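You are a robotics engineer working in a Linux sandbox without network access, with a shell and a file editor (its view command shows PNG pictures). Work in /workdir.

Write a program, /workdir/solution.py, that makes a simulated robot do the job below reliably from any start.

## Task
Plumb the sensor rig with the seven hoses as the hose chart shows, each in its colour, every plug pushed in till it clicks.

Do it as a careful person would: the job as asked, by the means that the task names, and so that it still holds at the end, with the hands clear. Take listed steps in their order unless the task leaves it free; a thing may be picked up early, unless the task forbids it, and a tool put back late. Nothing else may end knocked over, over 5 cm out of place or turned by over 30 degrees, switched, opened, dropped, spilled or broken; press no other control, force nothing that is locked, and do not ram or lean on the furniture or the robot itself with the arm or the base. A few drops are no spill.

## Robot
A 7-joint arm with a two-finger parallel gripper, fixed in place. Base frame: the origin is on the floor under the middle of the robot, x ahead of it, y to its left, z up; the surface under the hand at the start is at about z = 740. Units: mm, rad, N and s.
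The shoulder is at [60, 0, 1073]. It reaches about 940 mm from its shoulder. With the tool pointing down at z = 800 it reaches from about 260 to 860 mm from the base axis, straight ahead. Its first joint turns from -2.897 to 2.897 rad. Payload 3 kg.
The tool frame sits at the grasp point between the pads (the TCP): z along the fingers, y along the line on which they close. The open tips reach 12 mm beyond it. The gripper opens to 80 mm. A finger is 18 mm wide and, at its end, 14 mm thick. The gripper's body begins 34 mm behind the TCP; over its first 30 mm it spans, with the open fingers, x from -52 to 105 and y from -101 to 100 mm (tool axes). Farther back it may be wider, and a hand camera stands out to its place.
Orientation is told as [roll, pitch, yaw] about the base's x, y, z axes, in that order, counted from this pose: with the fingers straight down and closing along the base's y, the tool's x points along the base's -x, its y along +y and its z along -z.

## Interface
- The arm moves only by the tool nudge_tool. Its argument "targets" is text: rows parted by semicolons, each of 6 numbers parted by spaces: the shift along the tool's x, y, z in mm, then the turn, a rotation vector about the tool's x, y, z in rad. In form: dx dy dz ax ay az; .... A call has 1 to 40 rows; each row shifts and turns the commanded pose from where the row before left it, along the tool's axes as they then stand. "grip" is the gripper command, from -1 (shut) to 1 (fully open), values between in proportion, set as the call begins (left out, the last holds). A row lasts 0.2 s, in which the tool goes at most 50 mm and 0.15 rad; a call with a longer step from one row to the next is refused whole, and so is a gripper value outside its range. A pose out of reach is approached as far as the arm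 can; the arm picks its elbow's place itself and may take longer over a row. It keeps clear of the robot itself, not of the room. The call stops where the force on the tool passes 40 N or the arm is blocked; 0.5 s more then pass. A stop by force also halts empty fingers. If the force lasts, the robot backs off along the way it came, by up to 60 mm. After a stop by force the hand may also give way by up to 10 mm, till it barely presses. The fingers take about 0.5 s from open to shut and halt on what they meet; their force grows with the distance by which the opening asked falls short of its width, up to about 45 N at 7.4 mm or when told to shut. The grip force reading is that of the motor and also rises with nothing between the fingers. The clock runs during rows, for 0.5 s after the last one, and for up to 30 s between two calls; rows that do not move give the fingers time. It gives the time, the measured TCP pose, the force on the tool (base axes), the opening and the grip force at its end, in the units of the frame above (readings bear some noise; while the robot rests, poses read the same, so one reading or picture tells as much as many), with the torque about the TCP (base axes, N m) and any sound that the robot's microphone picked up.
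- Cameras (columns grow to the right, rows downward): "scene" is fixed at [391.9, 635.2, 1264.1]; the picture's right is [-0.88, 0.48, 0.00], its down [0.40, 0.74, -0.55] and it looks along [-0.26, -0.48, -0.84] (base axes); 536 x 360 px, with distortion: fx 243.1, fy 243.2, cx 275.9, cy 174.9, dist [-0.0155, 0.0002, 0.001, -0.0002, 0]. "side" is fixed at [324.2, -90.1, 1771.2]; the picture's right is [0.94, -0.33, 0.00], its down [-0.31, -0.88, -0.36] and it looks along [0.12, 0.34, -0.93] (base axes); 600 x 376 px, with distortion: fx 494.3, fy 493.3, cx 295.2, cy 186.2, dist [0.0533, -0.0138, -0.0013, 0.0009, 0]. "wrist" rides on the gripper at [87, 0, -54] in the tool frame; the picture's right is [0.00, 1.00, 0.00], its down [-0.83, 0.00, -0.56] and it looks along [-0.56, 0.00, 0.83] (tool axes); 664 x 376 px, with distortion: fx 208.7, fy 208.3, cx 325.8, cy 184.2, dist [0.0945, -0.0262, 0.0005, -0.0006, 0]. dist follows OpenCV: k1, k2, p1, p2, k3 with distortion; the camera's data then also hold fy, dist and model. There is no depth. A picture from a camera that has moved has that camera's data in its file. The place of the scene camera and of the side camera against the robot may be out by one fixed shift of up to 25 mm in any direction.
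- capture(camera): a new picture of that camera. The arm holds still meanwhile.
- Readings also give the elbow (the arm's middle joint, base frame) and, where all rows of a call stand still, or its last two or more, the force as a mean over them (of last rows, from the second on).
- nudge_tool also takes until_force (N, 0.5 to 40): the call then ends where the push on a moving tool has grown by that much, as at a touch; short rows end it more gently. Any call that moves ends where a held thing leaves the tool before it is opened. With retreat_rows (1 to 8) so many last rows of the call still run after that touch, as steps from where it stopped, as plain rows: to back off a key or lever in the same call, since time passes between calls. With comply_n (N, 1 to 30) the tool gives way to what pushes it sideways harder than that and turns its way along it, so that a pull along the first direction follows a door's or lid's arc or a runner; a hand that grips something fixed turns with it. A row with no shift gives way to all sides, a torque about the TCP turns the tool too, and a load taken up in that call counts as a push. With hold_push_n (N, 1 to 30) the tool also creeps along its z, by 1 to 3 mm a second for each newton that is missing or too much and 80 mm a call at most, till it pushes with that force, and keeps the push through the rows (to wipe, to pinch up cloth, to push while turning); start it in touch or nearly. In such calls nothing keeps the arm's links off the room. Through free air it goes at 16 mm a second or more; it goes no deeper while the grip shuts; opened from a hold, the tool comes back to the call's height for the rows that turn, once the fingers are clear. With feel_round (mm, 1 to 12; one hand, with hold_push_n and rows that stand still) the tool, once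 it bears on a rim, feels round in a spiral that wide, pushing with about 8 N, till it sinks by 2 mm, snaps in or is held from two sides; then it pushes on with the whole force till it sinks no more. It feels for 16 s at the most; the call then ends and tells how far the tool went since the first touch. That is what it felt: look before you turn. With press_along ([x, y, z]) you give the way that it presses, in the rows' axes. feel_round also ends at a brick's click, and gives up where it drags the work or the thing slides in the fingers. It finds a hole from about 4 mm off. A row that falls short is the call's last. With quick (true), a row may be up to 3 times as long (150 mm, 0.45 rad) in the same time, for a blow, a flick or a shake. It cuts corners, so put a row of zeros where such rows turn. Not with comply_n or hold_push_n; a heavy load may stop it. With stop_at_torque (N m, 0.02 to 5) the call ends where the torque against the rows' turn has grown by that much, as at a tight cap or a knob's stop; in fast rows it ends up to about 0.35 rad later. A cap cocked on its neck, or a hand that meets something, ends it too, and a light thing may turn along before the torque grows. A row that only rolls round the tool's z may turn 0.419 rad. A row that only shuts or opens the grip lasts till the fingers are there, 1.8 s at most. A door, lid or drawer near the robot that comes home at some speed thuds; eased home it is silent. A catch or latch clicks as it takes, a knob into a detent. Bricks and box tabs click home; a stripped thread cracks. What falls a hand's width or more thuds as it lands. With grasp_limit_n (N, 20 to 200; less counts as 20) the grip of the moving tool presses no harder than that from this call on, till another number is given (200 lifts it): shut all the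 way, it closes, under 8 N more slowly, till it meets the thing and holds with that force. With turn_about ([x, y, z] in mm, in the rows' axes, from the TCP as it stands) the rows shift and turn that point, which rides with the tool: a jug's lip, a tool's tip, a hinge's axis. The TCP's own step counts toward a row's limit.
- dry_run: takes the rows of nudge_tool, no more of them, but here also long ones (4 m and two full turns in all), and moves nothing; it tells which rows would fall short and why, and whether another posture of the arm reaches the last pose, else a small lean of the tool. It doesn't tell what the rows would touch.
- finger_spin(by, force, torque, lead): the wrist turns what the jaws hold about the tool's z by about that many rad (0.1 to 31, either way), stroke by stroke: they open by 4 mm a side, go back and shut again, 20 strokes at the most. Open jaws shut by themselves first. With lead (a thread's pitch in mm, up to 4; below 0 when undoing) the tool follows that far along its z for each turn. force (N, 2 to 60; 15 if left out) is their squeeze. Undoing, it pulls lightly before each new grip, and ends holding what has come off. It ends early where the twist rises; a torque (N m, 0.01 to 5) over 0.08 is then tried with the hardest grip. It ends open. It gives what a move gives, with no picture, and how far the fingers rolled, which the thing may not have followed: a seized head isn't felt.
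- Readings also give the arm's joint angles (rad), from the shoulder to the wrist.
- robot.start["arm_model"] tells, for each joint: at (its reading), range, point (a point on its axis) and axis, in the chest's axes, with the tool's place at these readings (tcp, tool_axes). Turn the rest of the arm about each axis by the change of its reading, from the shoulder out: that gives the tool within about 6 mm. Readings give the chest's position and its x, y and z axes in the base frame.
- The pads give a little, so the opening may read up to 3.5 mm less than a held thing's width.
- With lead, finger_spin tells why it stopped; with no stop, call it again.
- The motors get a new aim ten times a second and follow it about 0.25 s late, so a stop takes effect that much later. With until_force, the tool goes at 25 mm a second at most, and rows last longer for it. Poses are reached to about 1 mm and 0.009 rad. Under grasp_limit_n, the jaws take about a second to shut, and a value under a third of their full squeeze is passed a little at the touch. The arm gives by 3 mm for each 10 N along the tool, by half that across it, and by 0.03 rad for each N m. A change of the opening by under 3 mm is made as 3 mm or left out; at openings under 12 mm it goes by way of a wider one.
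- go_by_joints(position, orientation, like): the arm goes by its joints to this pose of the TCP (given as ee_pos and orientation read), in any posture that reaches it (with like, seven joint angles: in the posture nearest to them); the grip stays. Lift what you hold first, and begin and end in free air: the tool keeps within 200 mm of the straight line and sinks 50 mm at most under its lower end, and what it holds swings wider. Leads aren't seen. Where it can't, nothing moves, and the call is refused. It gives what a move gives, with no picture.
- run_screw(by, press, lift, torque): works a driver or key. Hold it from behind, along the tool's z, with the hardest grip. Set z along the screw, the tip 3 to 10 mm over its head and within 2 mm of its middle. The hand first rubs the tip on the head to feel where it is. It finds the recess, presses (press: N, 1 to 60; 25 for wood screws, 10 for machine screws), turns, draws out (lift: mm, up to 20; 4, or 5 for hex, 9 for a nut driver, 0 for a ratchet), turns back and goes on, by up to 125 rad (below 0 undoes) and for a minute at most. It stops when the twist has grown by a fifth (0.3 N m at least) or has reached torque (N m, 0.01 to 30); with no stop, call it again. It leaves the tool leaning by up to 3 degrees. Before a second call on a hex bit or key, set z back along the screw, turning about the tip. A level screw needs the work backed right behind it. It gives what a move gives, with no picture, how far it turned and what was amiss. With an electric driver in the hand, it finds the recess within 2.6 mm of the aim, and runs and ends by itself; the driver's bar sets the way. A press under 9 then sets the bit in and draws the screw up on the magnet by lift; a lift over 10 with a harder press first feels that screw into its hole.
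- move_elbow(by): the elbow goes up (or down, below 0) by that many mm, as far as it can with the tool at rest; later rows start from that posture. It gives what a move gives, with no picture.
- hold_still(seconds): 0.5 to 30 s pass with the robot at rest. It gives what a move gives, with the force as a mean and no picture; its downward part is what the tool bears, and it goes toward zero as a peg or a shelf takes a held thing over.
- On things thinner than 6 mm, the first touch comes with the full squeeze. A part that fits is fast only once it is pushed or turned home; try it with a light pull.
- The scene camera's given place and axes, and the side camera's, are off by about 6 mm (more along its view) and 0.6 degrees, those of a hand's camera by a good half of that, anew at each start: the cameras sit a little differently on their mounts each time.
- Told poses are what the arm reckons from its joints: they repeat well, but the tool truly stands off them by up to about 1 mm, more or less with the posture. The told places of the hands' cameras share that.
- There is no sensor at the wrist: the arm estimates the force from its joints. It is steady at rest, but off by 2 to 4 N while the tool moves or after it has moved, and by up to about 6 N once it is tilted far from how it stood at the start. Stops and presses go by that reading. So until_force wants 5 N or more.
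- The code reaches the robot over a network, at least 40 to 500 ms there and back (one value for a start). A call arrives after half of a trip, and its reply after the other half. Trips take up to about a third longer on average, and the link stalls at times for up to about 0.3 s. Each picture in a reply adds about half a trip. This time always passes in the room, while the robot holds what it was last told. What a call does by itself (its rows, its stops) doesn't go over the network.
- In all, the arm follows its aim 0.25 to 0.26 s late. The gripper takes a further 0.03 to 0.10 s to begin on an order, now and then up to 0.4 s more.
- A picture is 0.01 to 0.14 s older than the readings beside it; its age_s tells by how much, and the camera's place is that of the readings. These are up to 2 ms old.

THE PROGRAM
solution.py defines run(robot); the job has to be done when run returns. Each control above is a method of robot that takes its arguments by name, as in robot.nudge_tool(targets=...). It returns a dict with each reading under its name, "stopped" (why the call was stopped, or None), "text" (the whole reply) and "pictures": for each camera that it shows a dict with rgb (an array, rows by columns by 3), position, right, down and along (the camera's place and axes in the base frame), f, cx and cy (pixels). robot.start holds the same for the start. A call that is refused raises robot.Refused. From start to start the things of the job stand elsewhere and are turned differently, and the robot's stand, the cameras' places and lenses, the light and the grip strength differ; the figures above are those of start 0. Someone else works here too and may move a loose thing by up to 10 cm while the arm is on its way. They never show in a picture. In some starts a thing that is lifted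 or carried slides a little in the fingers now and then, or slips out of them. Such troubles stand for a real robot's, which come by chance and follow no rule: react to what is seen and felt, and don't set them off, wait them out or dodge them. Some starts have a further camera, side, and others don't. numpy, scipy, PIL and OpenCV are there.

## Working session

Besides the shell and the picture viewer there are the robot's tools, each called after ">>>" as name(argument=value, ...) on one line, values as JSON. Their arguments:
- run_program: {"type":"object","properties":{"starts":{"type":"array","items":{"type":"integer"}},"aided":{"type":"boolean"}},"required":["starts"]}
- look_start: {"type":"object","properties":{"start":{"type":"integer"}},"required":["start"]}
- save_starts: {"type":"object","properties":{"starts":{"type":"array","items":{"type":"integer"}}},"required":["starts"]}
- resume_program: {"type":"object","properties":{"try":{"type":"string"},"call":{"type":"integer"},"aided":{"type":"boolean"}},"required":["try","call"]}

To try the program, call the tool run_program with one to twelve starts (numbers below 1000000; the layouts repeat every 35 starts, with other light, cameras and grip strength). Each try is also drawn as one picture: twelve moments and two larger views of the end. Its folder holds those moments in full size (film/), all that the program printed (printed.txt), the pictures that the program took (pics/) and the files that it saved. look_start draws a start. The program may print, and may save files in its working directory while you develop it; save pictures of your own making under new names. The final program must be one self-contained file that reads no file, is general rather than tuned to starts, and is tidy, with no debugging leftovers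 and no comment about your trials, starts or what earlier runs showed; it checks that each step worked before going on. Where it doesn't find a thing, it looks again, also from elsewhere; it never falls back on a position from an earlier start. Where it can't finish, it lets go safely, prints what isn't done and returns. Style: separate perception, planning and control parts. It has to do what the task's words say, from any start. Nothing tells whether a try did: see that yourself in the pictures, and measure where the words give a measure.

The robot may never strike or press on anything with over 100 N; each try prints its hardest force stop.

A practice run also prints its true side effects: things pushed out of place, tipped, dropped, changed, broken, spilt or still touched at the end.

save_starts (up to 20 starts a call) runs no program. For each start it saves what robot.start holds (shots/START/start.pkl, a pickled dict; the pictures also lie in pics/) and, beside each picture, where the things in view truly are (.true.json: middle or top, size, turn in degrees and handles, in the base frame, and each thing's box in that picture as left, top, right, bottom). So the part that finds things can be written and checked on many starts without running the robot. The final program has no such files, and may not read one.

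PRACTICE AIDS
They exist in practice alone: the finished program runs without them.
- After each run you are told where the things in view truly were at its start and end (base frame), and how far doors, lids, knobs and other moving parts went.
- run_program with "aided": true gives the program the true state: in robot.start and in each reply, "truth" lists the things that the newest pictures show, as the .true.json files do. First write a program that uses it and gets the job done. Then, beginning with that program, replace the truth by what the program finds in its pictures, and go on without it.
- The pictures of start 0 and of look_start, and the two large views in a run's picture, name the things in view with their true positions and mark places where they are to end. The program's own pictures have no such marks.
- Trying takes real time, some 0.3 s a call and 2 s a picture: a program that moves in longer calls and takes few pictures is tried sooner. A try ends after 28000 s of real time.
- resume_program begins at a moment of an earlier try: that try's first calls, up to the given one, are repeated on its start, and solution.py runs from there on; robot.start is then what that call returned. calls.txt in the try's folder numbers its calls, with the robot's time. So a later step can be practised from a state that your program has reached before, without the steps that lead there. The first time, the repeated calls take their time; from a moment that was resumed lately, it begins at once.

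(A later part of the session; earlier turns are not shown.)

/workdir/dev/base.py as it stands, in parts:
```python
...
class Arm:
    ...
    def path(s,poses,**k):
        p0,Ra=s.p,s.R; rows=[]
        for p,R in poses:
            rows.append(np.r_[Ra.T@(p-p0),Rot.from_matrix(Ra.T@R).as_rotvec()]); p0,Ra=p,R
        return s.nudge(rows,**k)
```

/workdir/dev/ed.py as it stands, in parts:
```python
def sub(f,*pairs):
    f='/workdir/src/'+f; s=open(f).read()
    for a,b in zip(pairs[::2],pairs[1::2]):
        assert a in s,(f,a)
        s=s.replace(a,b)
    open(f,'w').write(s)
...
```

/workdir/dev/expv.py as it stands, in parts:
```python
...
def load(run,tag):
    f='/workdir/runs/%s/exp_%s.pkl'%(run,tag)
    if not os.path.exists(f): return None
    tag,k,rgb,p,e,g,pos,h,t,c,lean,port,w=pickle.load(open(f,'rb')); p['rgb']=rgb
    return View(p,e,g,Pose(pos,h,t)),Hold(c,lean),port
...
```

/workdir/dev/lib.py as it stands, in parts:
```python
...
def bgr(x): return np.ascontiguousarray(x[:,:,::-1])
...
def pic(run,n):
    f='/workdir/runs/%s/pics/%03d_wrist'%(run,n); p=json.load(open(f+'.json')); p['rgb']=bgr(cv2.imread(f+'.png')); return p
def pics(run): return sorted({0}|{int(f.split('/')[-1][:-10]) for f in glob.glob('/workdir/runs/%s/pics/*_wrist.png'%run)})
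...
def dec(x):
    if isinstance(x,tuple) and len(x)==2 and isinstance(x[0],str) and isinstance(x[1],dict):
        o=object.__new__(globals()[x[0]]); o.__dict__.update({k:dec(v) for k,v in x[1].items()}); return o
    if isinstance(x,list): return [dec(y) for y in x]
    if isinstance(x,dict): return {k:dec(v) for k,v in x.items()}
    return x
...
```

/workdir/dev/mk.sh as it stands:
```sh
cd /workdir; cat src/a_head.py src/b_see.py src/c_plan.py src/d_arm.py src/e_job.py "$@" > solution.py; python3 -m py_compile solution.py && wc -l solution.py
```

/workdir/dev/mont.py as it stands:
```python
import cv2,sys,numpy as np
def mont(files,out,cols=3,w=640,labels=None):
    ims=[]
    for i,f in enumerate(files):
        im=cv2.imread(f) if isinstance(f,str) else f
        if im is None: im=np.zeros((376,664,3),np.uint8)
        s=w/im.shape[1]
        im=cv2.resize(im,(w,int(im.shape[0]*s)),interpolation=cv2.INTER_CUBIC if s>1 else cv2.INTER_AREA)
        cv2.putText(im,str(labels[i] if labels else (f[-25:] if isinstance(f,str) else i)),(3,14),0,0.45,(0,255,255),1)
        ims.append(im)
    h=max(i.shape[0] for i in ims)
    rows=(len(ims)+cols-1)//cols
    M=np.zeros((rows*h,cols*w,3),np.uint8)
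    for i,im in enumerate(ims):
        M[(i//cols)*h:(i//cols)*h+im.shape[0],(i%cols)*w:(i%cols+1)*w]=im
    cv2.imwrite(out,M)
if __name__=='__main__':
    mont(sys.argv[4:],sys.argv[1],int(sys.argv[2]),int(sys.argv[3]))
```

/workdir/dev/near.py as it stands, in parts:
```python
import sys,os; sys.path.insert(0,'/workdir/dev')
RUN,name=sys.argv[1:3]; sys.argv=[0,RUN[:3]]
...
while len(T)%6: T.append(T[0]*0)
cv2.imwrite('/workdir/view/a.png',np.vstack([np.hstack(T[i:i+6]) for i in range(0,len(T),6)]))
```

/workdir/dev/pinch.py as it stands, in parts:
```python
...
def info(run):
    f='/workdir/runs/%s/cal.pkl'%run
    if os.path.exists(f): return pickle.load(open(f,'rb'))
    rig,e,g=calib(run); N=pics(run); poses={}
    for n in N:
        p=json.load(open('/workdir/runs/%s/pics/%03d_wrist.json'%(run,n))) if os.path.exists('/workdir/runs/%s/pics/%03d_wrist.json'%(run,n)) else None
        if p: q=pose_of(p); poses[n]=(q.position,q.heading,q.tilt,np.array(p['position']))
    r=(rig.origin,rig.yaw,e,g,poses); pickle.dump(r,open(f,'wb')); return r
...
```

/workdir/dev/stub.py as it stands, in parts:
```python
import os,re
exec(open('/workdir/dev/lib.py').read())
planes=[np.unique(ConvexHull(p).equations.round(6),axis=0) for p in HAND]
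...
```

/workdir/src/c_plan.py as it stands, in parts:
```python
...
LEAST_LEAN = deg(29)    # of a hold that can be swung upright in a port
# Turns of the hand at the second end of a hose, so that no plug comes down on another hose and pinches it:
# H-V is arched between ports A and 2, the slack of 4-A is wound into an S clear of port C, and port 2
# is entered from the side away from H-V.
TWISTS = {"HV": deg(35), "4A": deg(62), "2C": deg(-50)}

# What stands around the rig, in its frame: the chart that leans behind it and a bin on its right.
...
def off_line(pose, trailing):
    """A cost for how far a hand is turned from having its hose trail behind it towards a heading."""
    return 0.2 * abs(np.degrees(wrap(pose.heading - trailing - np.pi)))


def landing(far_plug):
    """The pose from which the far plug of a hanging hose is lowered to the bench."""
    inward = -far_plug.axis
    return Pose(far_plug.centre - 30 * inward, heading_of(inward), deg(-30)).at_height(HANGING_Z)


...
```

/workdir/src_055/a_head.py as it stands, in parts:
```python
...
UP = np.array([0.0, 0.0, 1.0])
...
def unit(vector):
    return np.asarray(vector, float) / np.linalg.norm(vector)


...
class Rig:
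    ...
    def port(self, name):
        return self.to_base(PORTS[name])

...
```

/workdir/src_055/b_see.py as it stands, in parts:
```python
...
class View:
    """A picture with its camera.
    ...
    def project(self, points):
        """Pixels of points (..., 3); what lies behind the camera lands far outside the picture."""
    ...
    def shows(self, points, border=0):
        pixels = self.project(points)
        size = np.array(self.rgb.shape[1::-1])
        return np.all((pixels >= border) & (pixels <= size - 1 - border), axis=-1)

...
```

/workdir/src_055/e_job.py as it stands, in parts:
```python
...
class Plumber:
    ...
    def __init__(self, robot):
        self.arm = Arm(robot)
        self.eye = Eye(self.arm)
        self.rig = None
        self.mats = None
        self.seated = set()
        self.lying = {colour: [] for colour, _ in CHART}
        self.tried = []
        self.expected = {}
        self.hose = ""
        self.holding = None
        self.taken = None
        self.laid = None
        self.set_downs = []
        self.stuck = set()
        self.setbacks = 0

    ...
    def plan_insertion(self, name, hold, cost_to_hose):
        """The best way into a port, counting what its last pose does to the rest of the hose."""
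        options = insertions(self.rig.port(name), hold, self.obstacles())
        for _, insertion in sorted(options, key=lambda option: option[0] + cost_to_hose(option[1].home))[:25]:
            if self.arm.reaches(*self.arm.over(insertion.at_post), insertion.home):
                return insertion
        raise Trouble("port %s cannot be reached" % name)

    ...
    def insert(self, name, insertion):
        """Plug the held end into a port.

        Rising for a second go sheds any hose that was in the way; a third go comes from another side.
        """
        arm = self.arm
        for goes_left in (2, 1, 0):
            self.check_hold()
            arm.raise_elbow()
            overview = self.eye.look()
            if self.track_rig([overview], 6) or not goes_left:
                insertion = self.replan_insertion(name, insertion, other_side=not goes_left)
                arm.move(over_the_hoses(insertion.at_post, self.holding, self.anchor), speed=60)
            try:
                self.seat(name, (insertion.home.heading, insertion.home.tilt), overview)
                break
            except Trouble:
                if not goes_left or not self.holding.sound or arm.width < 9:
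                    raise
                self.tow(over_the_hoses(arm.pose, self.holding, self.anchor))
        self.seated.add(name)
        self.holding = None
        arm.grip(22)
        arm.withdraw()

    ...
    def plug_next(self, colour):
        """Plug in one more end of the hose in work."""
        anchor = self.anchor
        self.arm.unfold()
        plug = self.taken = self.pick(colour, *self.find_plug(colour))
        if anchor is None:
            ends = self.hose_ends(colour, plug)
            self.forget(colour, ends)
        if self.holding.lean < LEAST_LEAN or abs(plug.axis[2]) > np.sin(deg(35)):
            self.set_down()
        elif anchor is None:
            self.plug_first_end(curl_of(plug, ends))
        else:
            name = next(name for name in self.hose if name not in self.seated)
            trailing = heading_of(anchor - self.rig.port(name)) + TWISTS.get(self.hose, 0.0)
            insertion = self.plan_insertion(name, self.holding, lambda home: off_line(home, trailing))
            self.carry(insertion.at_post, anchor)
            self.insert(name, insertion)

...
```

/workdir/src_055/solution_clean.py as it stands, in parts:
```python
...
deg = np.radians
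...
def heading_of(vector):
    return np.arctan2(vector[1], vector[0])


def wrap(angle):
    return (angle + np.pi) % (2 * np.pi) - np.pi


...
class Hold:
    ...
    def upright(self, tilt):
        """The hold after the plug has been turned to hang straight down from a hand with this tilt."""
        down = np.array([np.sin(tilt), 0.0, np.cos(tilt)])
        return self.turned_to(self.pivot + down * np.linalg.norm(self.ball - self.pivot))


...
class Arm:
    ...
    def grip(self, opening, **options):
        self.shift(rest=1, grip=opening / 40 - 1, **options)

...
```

View /workdir/view/end.png

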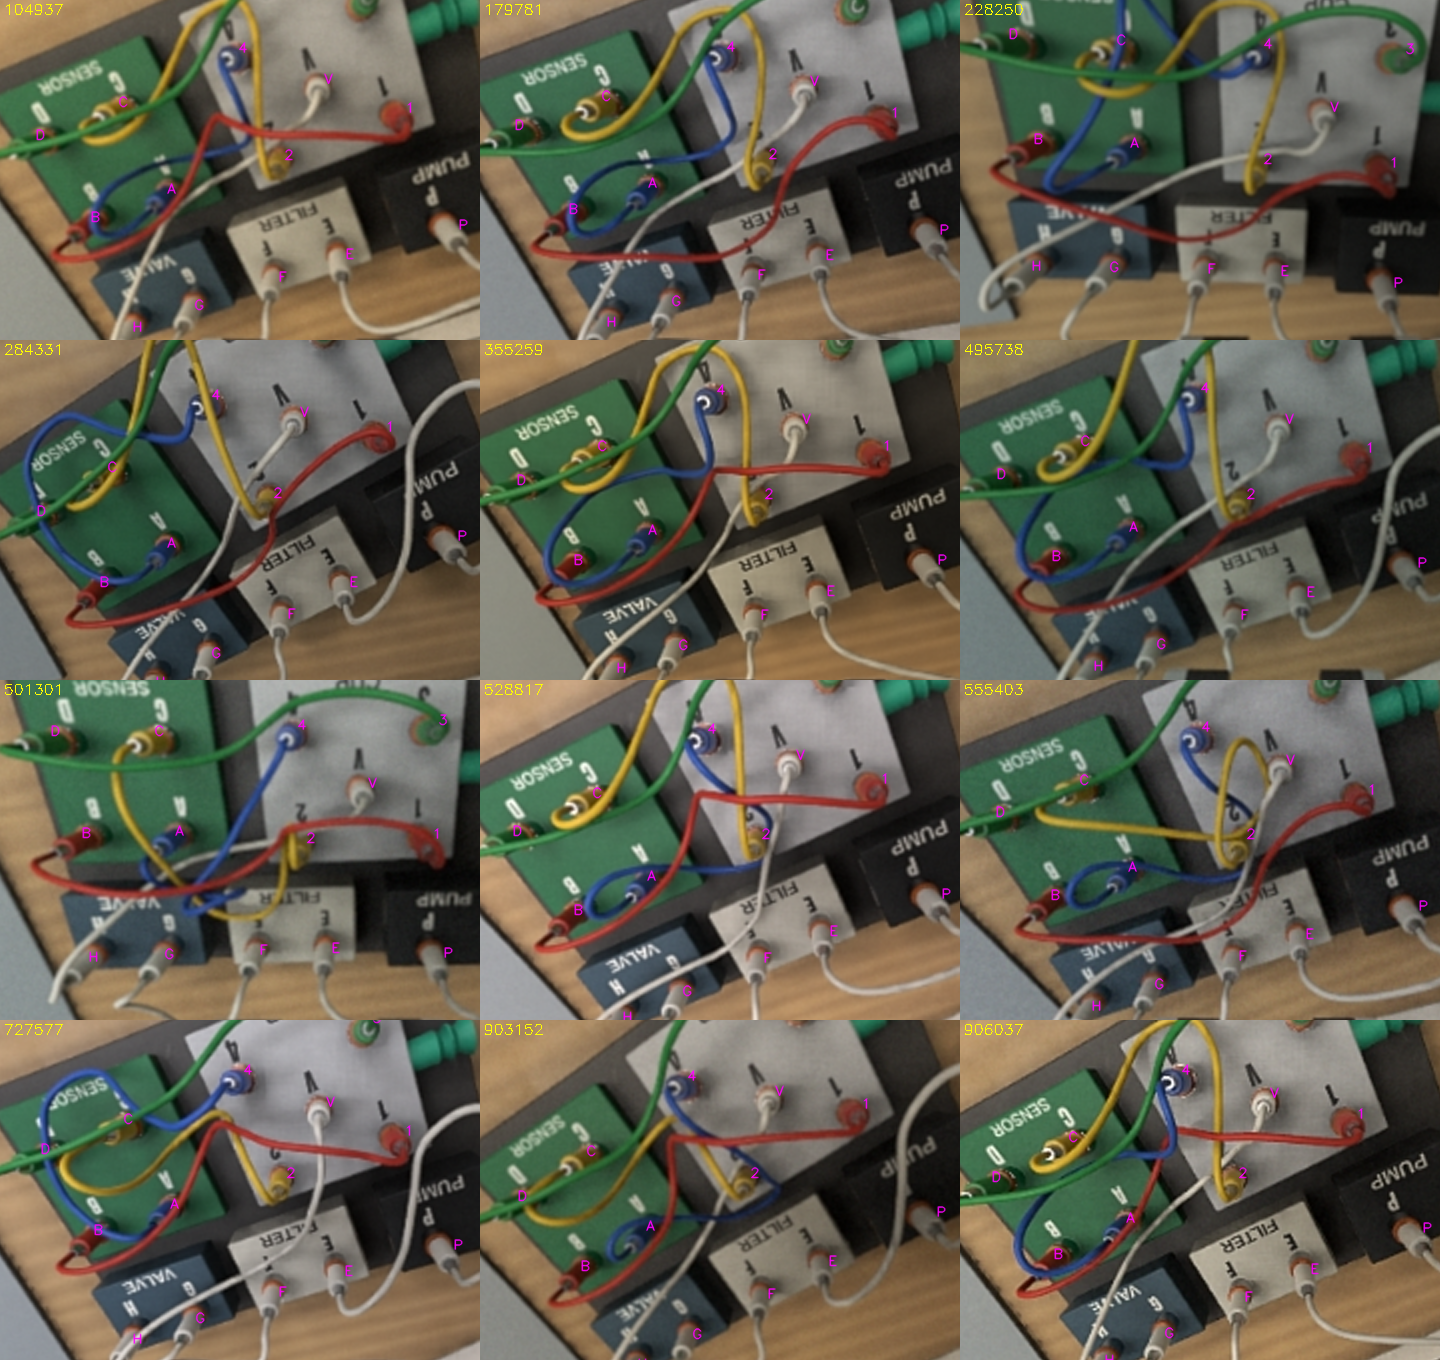

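View /workdir/view/q1.png

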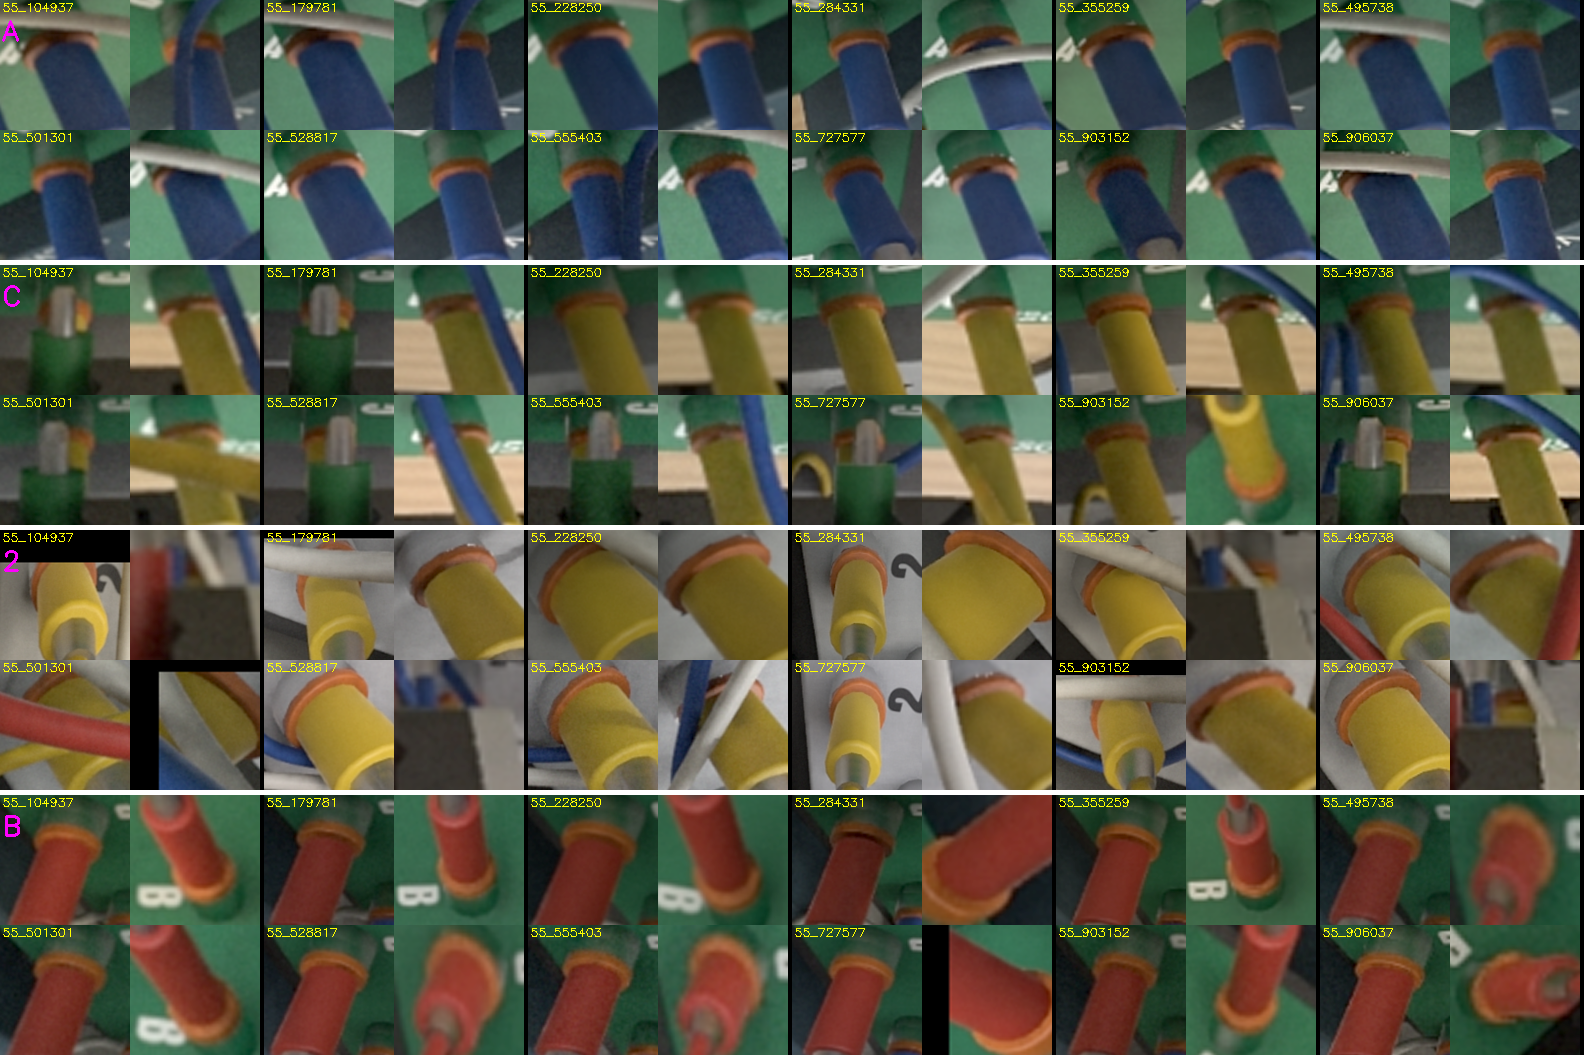

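View /workdir/view/q2.png

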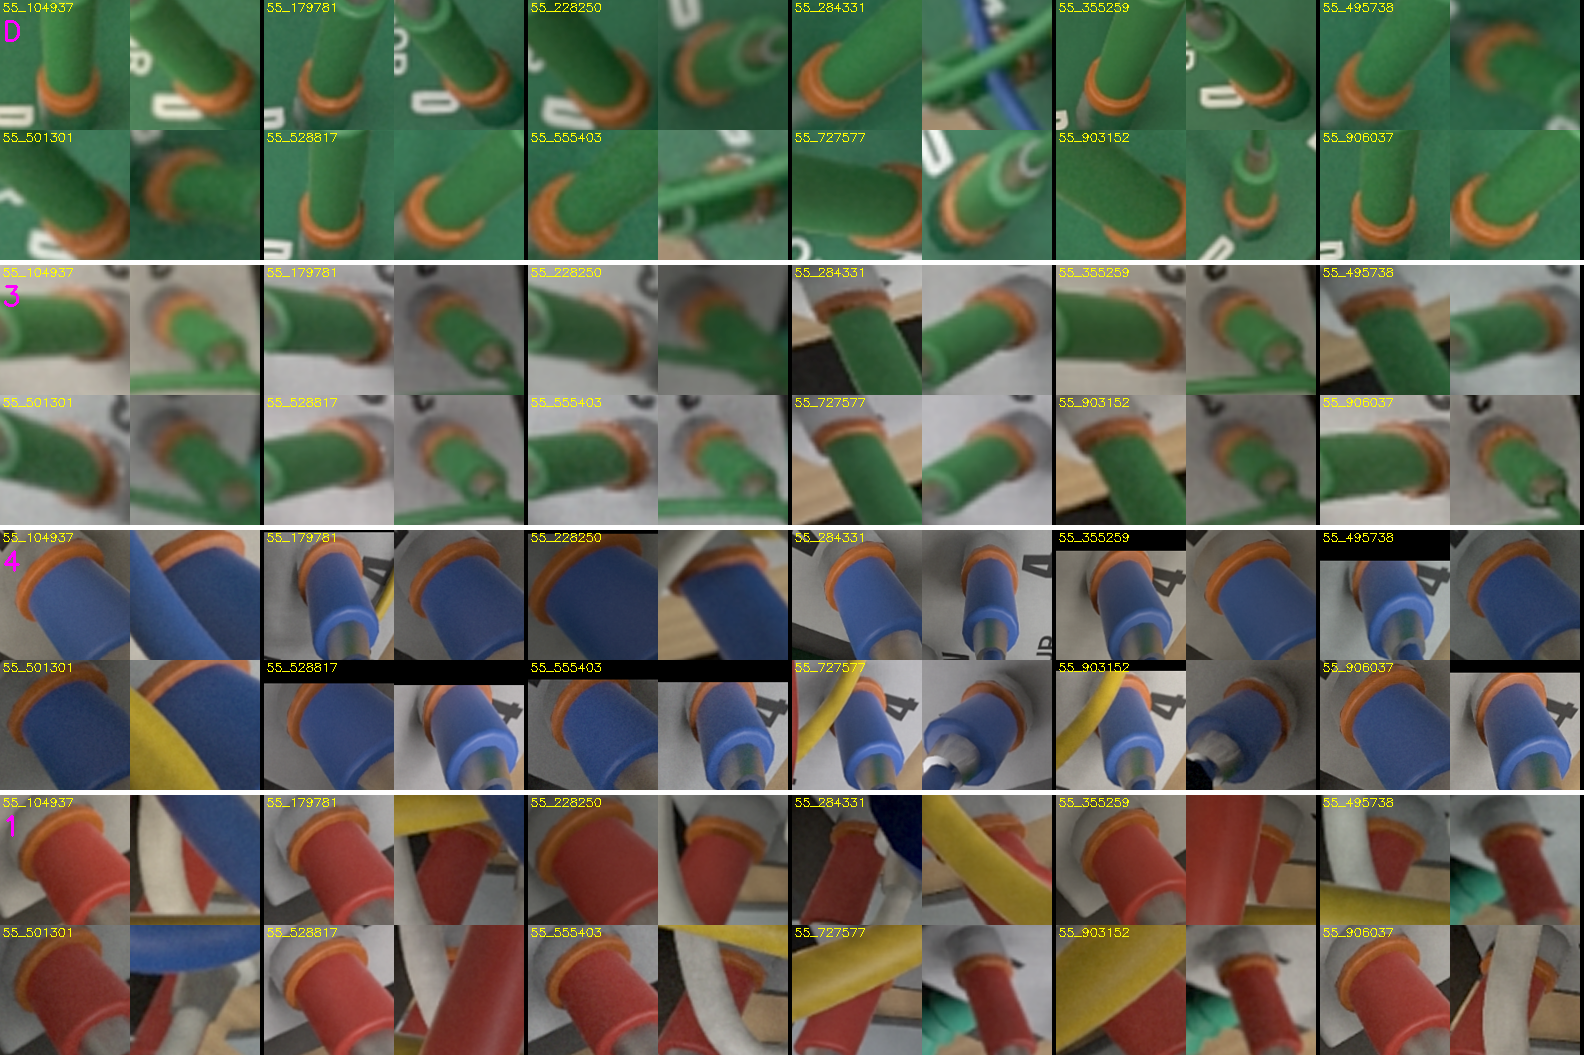

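```bash
cd /workdir; cat dev/near.py; cat > dev/near2.py <<'EOF'
import sys,os; sys.path.insert(0,'/workdir/dev')
exec(open('/workdir/dev/lib.py').read())
rows=[]
for arg in sys.argv[2:]:
    st,name=arg.split(':'); run='%s_start%s'%(sys.argv[1],st)
    o,yaw,e,g,poses=pickle.load(open('/workdir/runs/%s/cal.pkl'%run,'rb')); rig=Rig(o,yaw); P=rig.port(name)+UP*3
    last=max(n for n,p in poses.items() if np.linalg.norm((p[0]-P)[:2])<28 and p[0][2]-P[2]<60)
    got=[]
    for d,n in sorted((np.linalg.norm(p[3]-P),n) for n,p in poses.items() if n>last):
        v=View(pic(run,n),e,g)
        if not v.shows(P[None],12)[0]: continue
        way=unit(v.position-P)
        if v.project(P[None])[0,1]>262 or any(way@w>0.965 for w,_ in got): continue
        c=v.project(P[None])[0]; s=d/62
        im=cv2.warpAffine(bgr(v.rgb),np.array([[s,0,95-c[0]*s],[0,s,85-c[1]*s]]),(190,170),flags=cv2.INTER_CUBIC)
        im=(255*(im/255.)**0.75).astype(np.uint8); cv2.putText(im,'%s p%d'%(arg,n),(2,11),0,0.4,(0,255,255),1); got.append((way,im))
        if len(got)==8: break
    rows.append(np.hstack(([i for _,i in got]+[np.zeros((170,190,3),np.uint8)]*8)[:8]))
cv2.imwrite('/workdir/view/a.png',np.vstack(rows))
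EOF
python3 dev/near2.py 055 179781:2 355259:2 903152:2 555403:2 528817:2 501301:2 104937:2 284331:A
```

```text
import sys,os; sys.path.insert(0,'/workdir/dev')
RUN,name=sys.argv[1:3]; sys.argv=[0,RUN[:3]]
exec(open('/workdir/dev/pinch.py').read().split("if __name__")[0])
run=RUN; o,yaw,e,g,poses=info(run); rig=Rig(o,yaw); P=rig.port(name)+UP*4; S=last_sight(rig,poses,name); last=max(S)
C=[(np.linalg.norm(poses[n][3]-P),n) for n in S[-2:]]+sorted((np.linalg.norm(p[3]-P),n) for n,p in poses.items() if n>last); T=[]
for d,n in C:
    v=View(pic(run,n),e,g)
    if not v.shows(P[None],10)[0]: continue
    c=v.project(P[None])[0]; s=d/45
    im=cv2.warpAffine(bgr(v.rgb),np.array([[s,0,125-c[0]*s],[0,s,125-c[1]*s]]),(250,250),flags=cv2.INTER_CUBIC)
    im=(255*(im/255.)**0.75).astype(np.uint8); cv2.putText(im,'%d%s'%(n,' before' if n<=last else ''),(2,12),0,0.45,(0,255,255),1); T.append(im)
    if len(T)==12: break
while len(T)%6: T.append(T[0]*0)
cv2.imwrite('/workdir/view/a.png',np.vstack([np.hstack(T[i:i+6]) for i in range(0,len(T),6)]))
```

View /workdir/view/a.png

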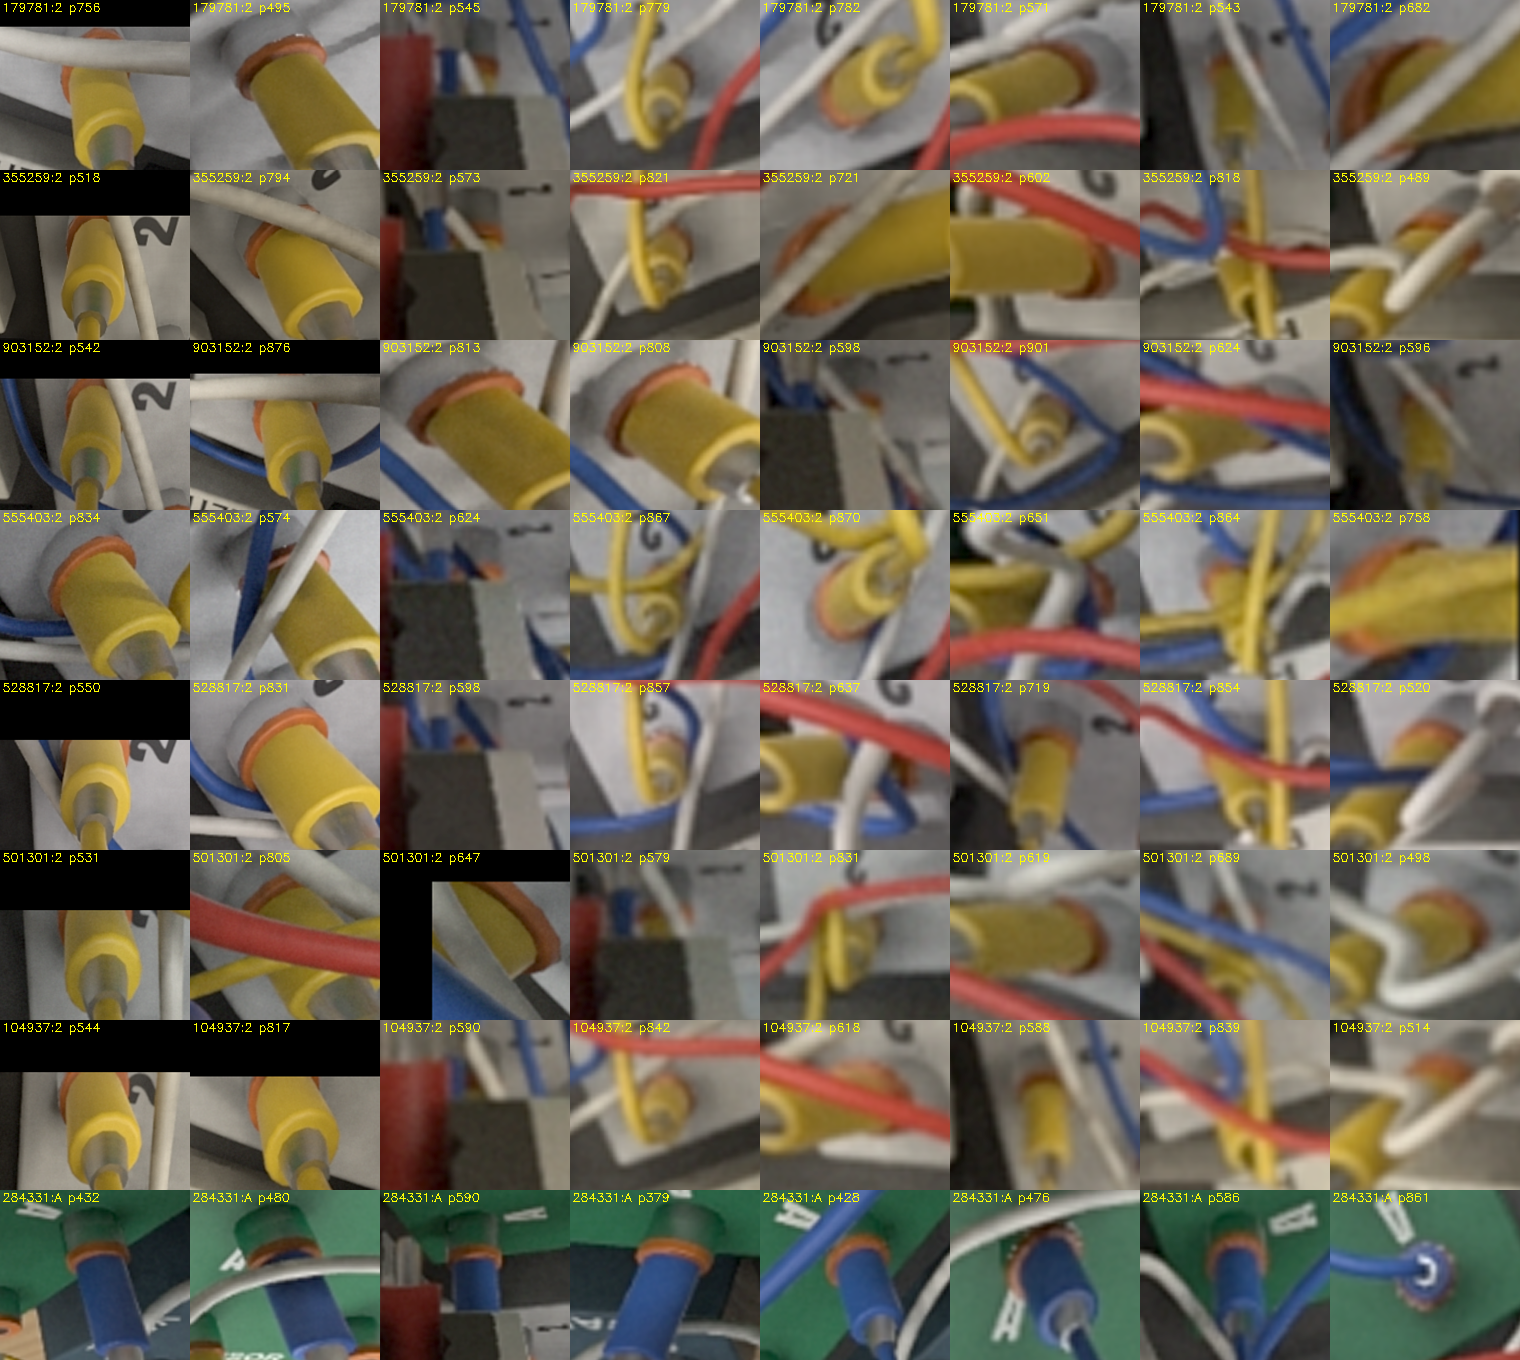

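```bash
cd /workdir; cat > dev/sight2.py <<'EOF'
import sys,os; sys.path.insert(0,'/workdir/dev')
exec(open('/workdir/dev/lib.py').read())
T=[]; name=sys.argv[2]
for run in sorted(r for r in os.listdir('/workdir/runs') if r[:3]==sys.argv[1]):
    o,yaw,e,g,poses=pickle.load(open('/workdir/runs/%s/cal.pkl'%run,'rb')); rig=Rig(o,yaw); H={}; S={}
    for k in 'HVA4C2':
        P=rig.port(k); s=[n for n,p in poses.items() if np.linalg.norm((p[0]-P)[:2])<24 and p[0][2]-P[2]<60]
        S[k]=s; H[k]='%d(%d)'%(np.degrees(poses[s[-1]][1]-yaw)%360,len(s))
    print(run,H); N=pics(run); n0=N[N.index(S[name][-1])-2]; col=[]
    for n,sc in ((n0,2.2),(S[name][-1],1.5)):
        v=View(pic(run,n),e,g); c=v.project(rig.port(name)[None]+UP*8)[0]
        im=cv2.warpAffine(bgr(v.rgb),np.array([[sc,0,125-c[0]*sc],[0,sc,110-c[1]*sc]]),(250,220),flags=cv2.INTER_CUBIC)
        im=(255*(im/255.)**0.7).astype(np.uint8); cv2.putText(im,'%s H%s'%(run[9:],H['H']),(2,11),0,0.42,(0,255,255),1); col.append(im)
    T.append(np.vstack(col))
while len(T)%6: T.append(T[0]*0)
cv2.imwrite('/workdir/view/a.png',np.vstack([np.hstack(T[i:i+6]) for i in range(0,len(T),6)]))
EOF
python3 dev/sight2.py 055 2
```

```text
055_start104937 {'H': '138(1)', 'V': '158(1)', 'A': '128(1)', '4': '188(1)', 'C': '118(1)', '2': '358(1)'}
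055_start179781 {'H': '139(1)', 'V': '159(1)', 'A': '128(1)', '4': '188(1)', 'C': '118(1)', '2': '359(1)'}
055_start228250 {'H': '121(1)', 'V': '151(1)', 'A': '121(1)', '4': '191(1)', 'C': '122(1)', '2': '1(1)'}
055_start284331 {'H': '131(1)', 'V': '150(1)', 'A': '80(2)', '4': '191(1)', 'C': '111(1)', '2': '1(1)'}
055_start355259 {'H': '70(1)', 'V': '150(1)', 'A': '131(1)', '4': '190(1)', 'C': '121(1)', '2': '1(1)'}
055_start495738 {'H': '131(1)', 'V': '151(1)', 'A': '131(1)', '4': '191(1)', 'C': '121(1)', '2': '1(1)'}
055_start501301 {'H': '136(1)', 'V': '156(1)', 'A': '126(1)', '4': '186(1)', 'C': '126(1)', '2': '6(1)'}
055_start528817 {'H': '124(1)', 'V': '154(1)', 'A': '124(1)', '4': '184(1)', 'C': '114(1)', '2': '354(1)'}
055_start555403 {'H': '133(1)', 'V': '153(1)', 'A': '133(1)', '4': '193(1)', 'C': '113(1)', '2': '3(1)'}
055_start727577 {'H': '54(1)', 'V': '154(1)', 'A': '84(1)', '4': '184(1)', 'C': '74(1)', '2': '3(1)'}
055_start903152 {'H': '59(1)', 'V': '159(1)', 'A': '79(1)', '4': '190(1)', 'C': '70(1)', '2': '359(1)'}
055_start906037 {'H': '136(1)', 'V': '156(1)', 'A': '126(1)', '4': '186(1)', 'C': '116(1)', '2': '356(1)'}
```

View /workdir/view/a.png

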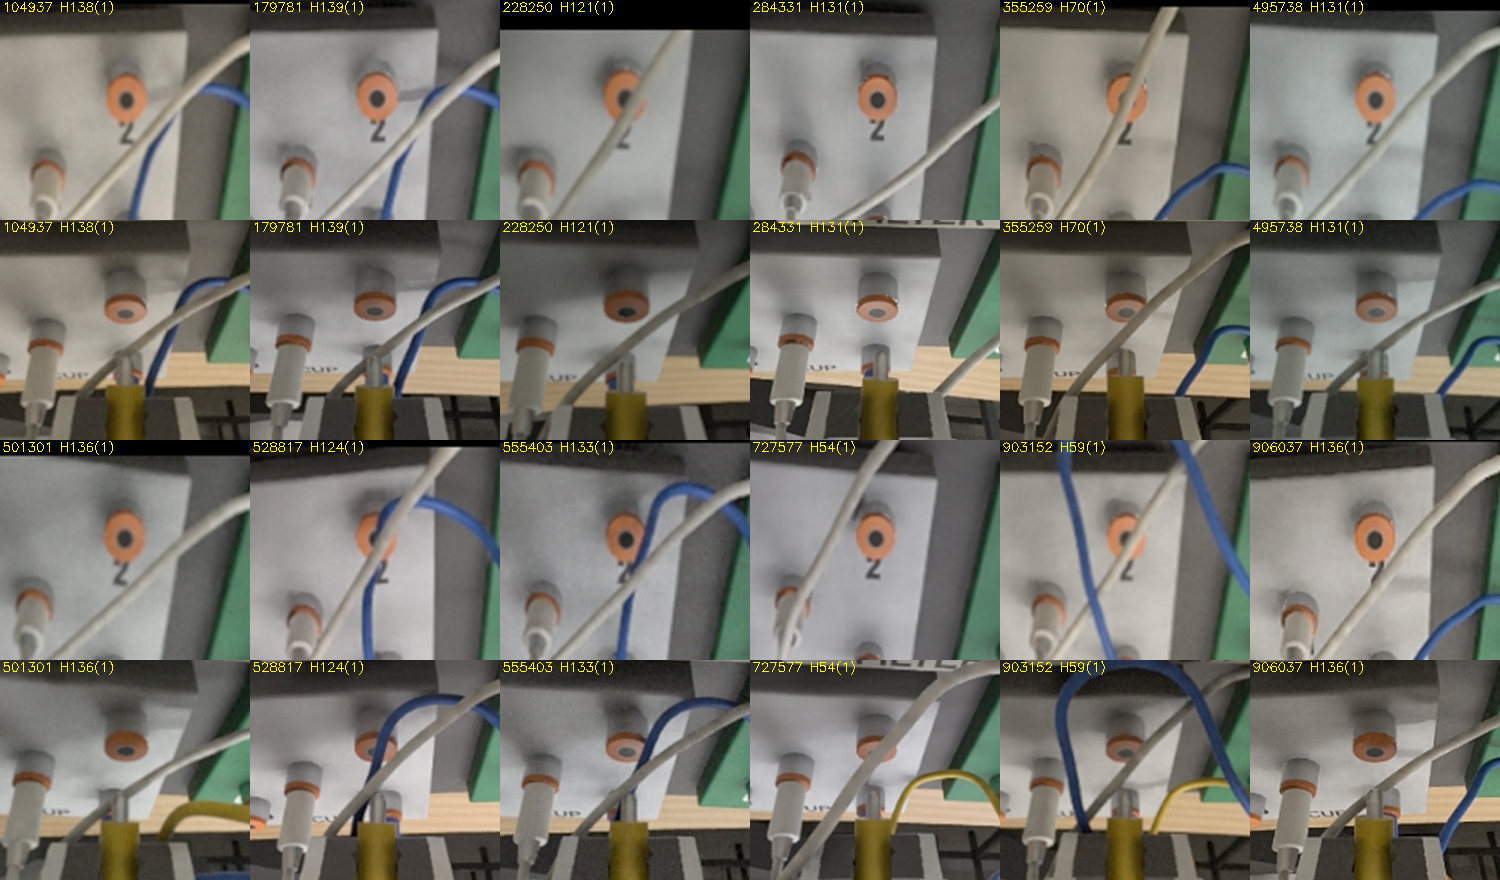

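```bash
cd /workdir; python3 dev/pinch.py 049,050 A >/dev/null; cat > dev/sight3.py <<'EOF'
import sys,os; sys.path.insert(0,'/workdir/dev')
exec(open('/workdir/dev/lib.py').read())
T=[]
for run in sorted(r for r in os.listdir('/workdir/runs') if r[:3] in sys.argv[1].split(',')):
    o,yaw,e,g,poses=pickle.load(open('/workdir/runs/%s/cal.pkl'%run,'rb')); rig=Rig(o,yaw); H={}; S={}
    for k in 'HVA2':
        P=rig.port(k); s=[n for n,p in poses.items() if np.linalg.norm((p[0]-P)[:2])<24 and 30<p[0][2]-P[2]<60]
        S[k]=s; H[k]=np.degrees(poses[s[-1]][1]-yaw)%360
    N=pics(run); col=[]
    for name in 'A2':
        n0=N[N.index(S[name][-1])-2]
        v=View(pic(run,n0),e,g); c=v.project(rig.port(name)[None]+UP*4)[0]; sc=1.5
        im=cv2.warpAffine(bgr(v.rgb),np.array([[sc,0,62-c[0]*sc],[0,sc,70-c[1]*sc]]),(125,140),flags=cv2.INTER_CUBIC)
        im=(255*(im/255.)**0.7).astype(np.uint8); cv2.putText(im,'%s H%d V%d'%(name,H['H'],H['V']),(2,11),0,0.4,(0,255,255),1); col.append(im)
    T.append((run[:3]>='055',H['H'],np.vstack(col)))
T=[t[2] for t in sorted(T,key=lambda t:t[:2])]
while len(T)%12: T.append(T[0]*0)
cv2.imwrite('/workdir/view/a.png',np.vstack([np.vstack([np.hstack(T[i:i+12]),np.full((6,1500,3),255,np.uint8)]) for i in range(0,len(T),12)]))
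EOF
python3 dev/sight3.py 049,050,055
```

```text
(no output)
```

View /workdir/view/a.png

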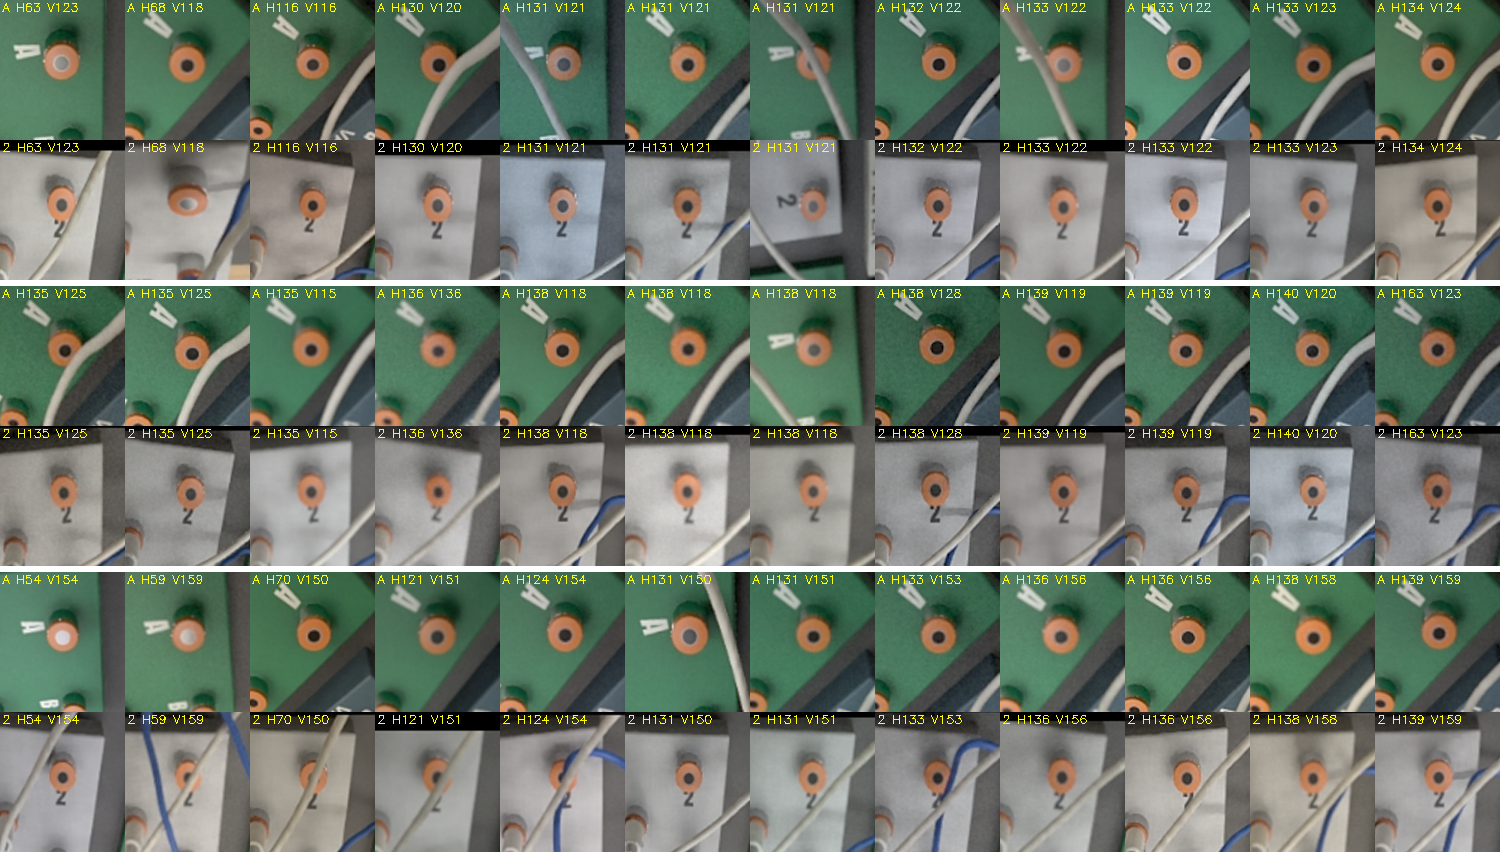

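```bash
cd /workdir; python3 - <<'EOF'
import sys; sys.path.insert(0,'dev')
from ed import sub
sub('c_plan.py','''# Turns of the hand at the second end of a hose, so that no plug comes down on another hose and pinches it:
# H-V is arched between ports A and 2, the slack of 4-A is wound into an S clear of port C, and port 2
# is entered from the side away from H-V.
TWISTS = {"HV": deg(35), "4A": deg(62), "2C": deg(-50)}
''','''# Least and most degrees by which the hand turns off a hose's line at its second end, so that no plug comes
# down on another hose and pinches it: H-V is arched between ports A and 2, the slack of 4-A is wound into
# an S clear of port C, and port 2 is entered from the side away from H-V.
TWISTS = {"HV": (-10, 30), "4A": (62, 62), "2C": (-50, -50)}
''','''def landing(far_plug):
''','''def trailing_heading(hose, line, first_heading):
    """Where a hose should trail from its second port, whose first one lies towards the heading `line`.

    As far as its twists allow, the hand faces much as it did at the first port, which keeps the arch upright.
    """
    return line + np.clip(wrap(first_heading + deg(10) - line - np.pi), *deg(TWISTS.get(hose, (0, 0))))


def landing(far_plug):
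''')
sub('e_job.py','''        self.seated = set()
''','''        self.seated = set()
        self.headings = {}
''','''        self.seated.add(name)
        self.holding = None
        arm.grip(22)
''','''        self.seated.add(name)
        self.holding, self.headings[name] = None, insertion.home.heading
        arm.grip(22)
''','''            name = next(name for name in self.hose if name not in self.seated)
            trailing = heading_of(anchor - self.rig.port(name)) + TWISTS.get(self.hose, 0.0)
''','''            name, first = sorted(self.hose, key=lambda end: end in self.seated)
            trailing = trailing_heading(self.hose, heading_of(anchor - self.rig.port(name)), self.headings[first])
''')
EOF
sh dev/mk.sh; python3 /tmp/un.py; awk 'length>120{print FILENAME": "FNR": "length}' solution.py; diff src_055/solution_clean.py solution.py; grep -n "seated.add\|seated |=" solution.py
cat > dev/t_tw.py <<'EOF'
import os
exec(open('/workdir/dev/lib.py').read())
class A:
    def reaches(s,*a): return True
    def over(s,p): return [p]
for run in sorted(r for r in os.listdir('/workdir/runs') if r[:3] in ('049','054')):
    heads={}; out=[]
    for f in sorted(glob.glob('/workdir/runs/%s/state_*_insert.pkl'%run)):
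        s=dec(pickle.load(open(f,'rb'))); name,ins=s['args']; heads[name]=ins.home.heading
        p=object.__new__(Plumber); p.__dict__.update(s['st']); p.arm=A(); r=p.rig
        if p.anchor is None or (run[:3]=='049' and p.hose!='HV'): continue
        n,first=sorted(p.hose,key=lambda end: end in p.seated); assert n==name
        tr=trailing_heading(p.hose,heading_of(p.anchor-r.port(n)),heads[first])
        i=p.plan_insertion(n,p.holding,lambda h:off_line(h,tr)).home; d=lambda h:np.degrees(h-r.yaw)%360
        out.append('%s%d>%s was %d now %d/%d'%(first,d(heads[first]),n,d(ins.home.heading),d(i.heading),round(np.degrees(i.tilt))))
    print(run,' | '.join(out))
EOF
python3 dev/t_tw.py
```

```text
1780 solution.py
unused run
597,600c597,600
< # Turns of the hand at the second end of a hose, so that no plug comes down on another hose and pinches it:
< # H-V is arched between ports A and 2, the slack of 4-A is wound into an S clear of port C, and port 2
< # is entered from the side away from H-V.
< TWISTS = {"HV": deg(35), "4A": deg(62), "2C": deg(-50)}
---
> # Least and most degrees by which the hand turns off a hose's line at its second end, so that no plug comes
> # down on another hose and pinches it: H-V is arched between ports A and 2, the slack of 4-A is wound into
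> # an S clear of port C, and port 2 is entered from the side away from H-V.
> TWISTS = {"HV": (-10, 30), "4A": (62, 62), "2C": (-50, -50)}
800a801,808
> def trailing_heading(hose, line, first_heading):
>     """Where a hose should trail from its second port, whose first one lies towards the heading `line`.
> 
>     As far as its twists allow, the hand faces much as it did at the first port, which keeps the arch upright.
>     """
>     return line + np.clip(wrap(first_heading + deg(10) - line - np.pi), *deg(TWISTS.get(hose, (0, 0))))
> 
> 
1150a1159
>         self.headings = {}
1645c1654
<         self.holding = None
---
>         self.holding, self.headings[name] = None, insertion.home.heading
1698,1699c1707,1708
<             name = next(name for name in self.hose if name not in self.seated)
<             trailing = heading_of(anchor - self.rig.port(name)) + TWISTS.get(self.hose, 0.0)
---
>             name, first = sorted(self.hose, key=lambda end: end in self.seated)
>             trailing = trailing_heading(self.hose, heading_of(anchor - self.rig.port(name)), self.headings[first])
1653:        self.seated.add(name)
1666:            self.seated.add(name)
049_start121391 H68>V was 118 now 108/20
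049_start126953 H131>V was 121 now 141/20
049_start146719 H131>V was 121 now 141/20
049_start196735 H134>V was 124 now 144/20
049_start441003 H133>V was 123 now 143/20
049_start464906 H132>V was 122 now 142/20
049_start543948 H63>V was 123 now 113/20
049_start656361 H133>V was 123 now 143/20
049_start705780 H139>V was 129 now 149/20
049_start849705 H138>V was 118 now 148/20
049_start932579 H134>V was 124 now 144/20
049_start939729 H136>V was 136 now 146/20
054_start122067 G138>F was 138 now 138/20 | H128>V was 158 now 138/20 | A128>4 was 188 now 188/20 | C118>2 was 358 now 358/20
054_start247013 G130>F was 140 now 140/20 | H130>V was 150 now 140/20 | A130>4 was 190 now 190/20 | C120>2 was 0 now 0/20
054_start35007 G138>F was 138 now 138/20 | H138>V was 158 now 148/20 | A128>4 was 188 now 188/20 | C118>2 was 358 now 358/20
054_start385022 G138>F was 138 now 138/20 | H128>V was 158 now 138/20 | A128>4 was 188 now 188/20 | C118>2 was 358 now 358/20
054_start648366 G131>F was 141 now 141/20 | H131>V was 151 now 141/20 | A81>4 was 191 now 191/20 | C111>2 was 1 now 1/20
054_start70008 G141>F was 141 now 141/20 | H71>V was 151 now 111/20 | A131>4 was 191 now 191/20 | C111>2 was 1 now 1/20
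```

```bash
cd /workdir; mkdir -p src_056; cp src/*.py src_056/; cp solution.py src_056/solution_clean.py; python3 -c "
print([(n,n%35) for n in (345517,735397,136754,875463,948561,622217,466829,200936,560050,820962,385109,665339)])"; ls runs | grep -cE "345517|735397|136754|875463|948561|622217|466829|200936|560050|820962|385109|665339"
```

```text
[(345517, 32), (735397, 12), (136754, 9), (875463, 8), (948561, 26), (622217, 22), (466829, 34), (200936, 1), (560050, 15), (820962, 2), (385109, 4), (665339, 24)]
0
```

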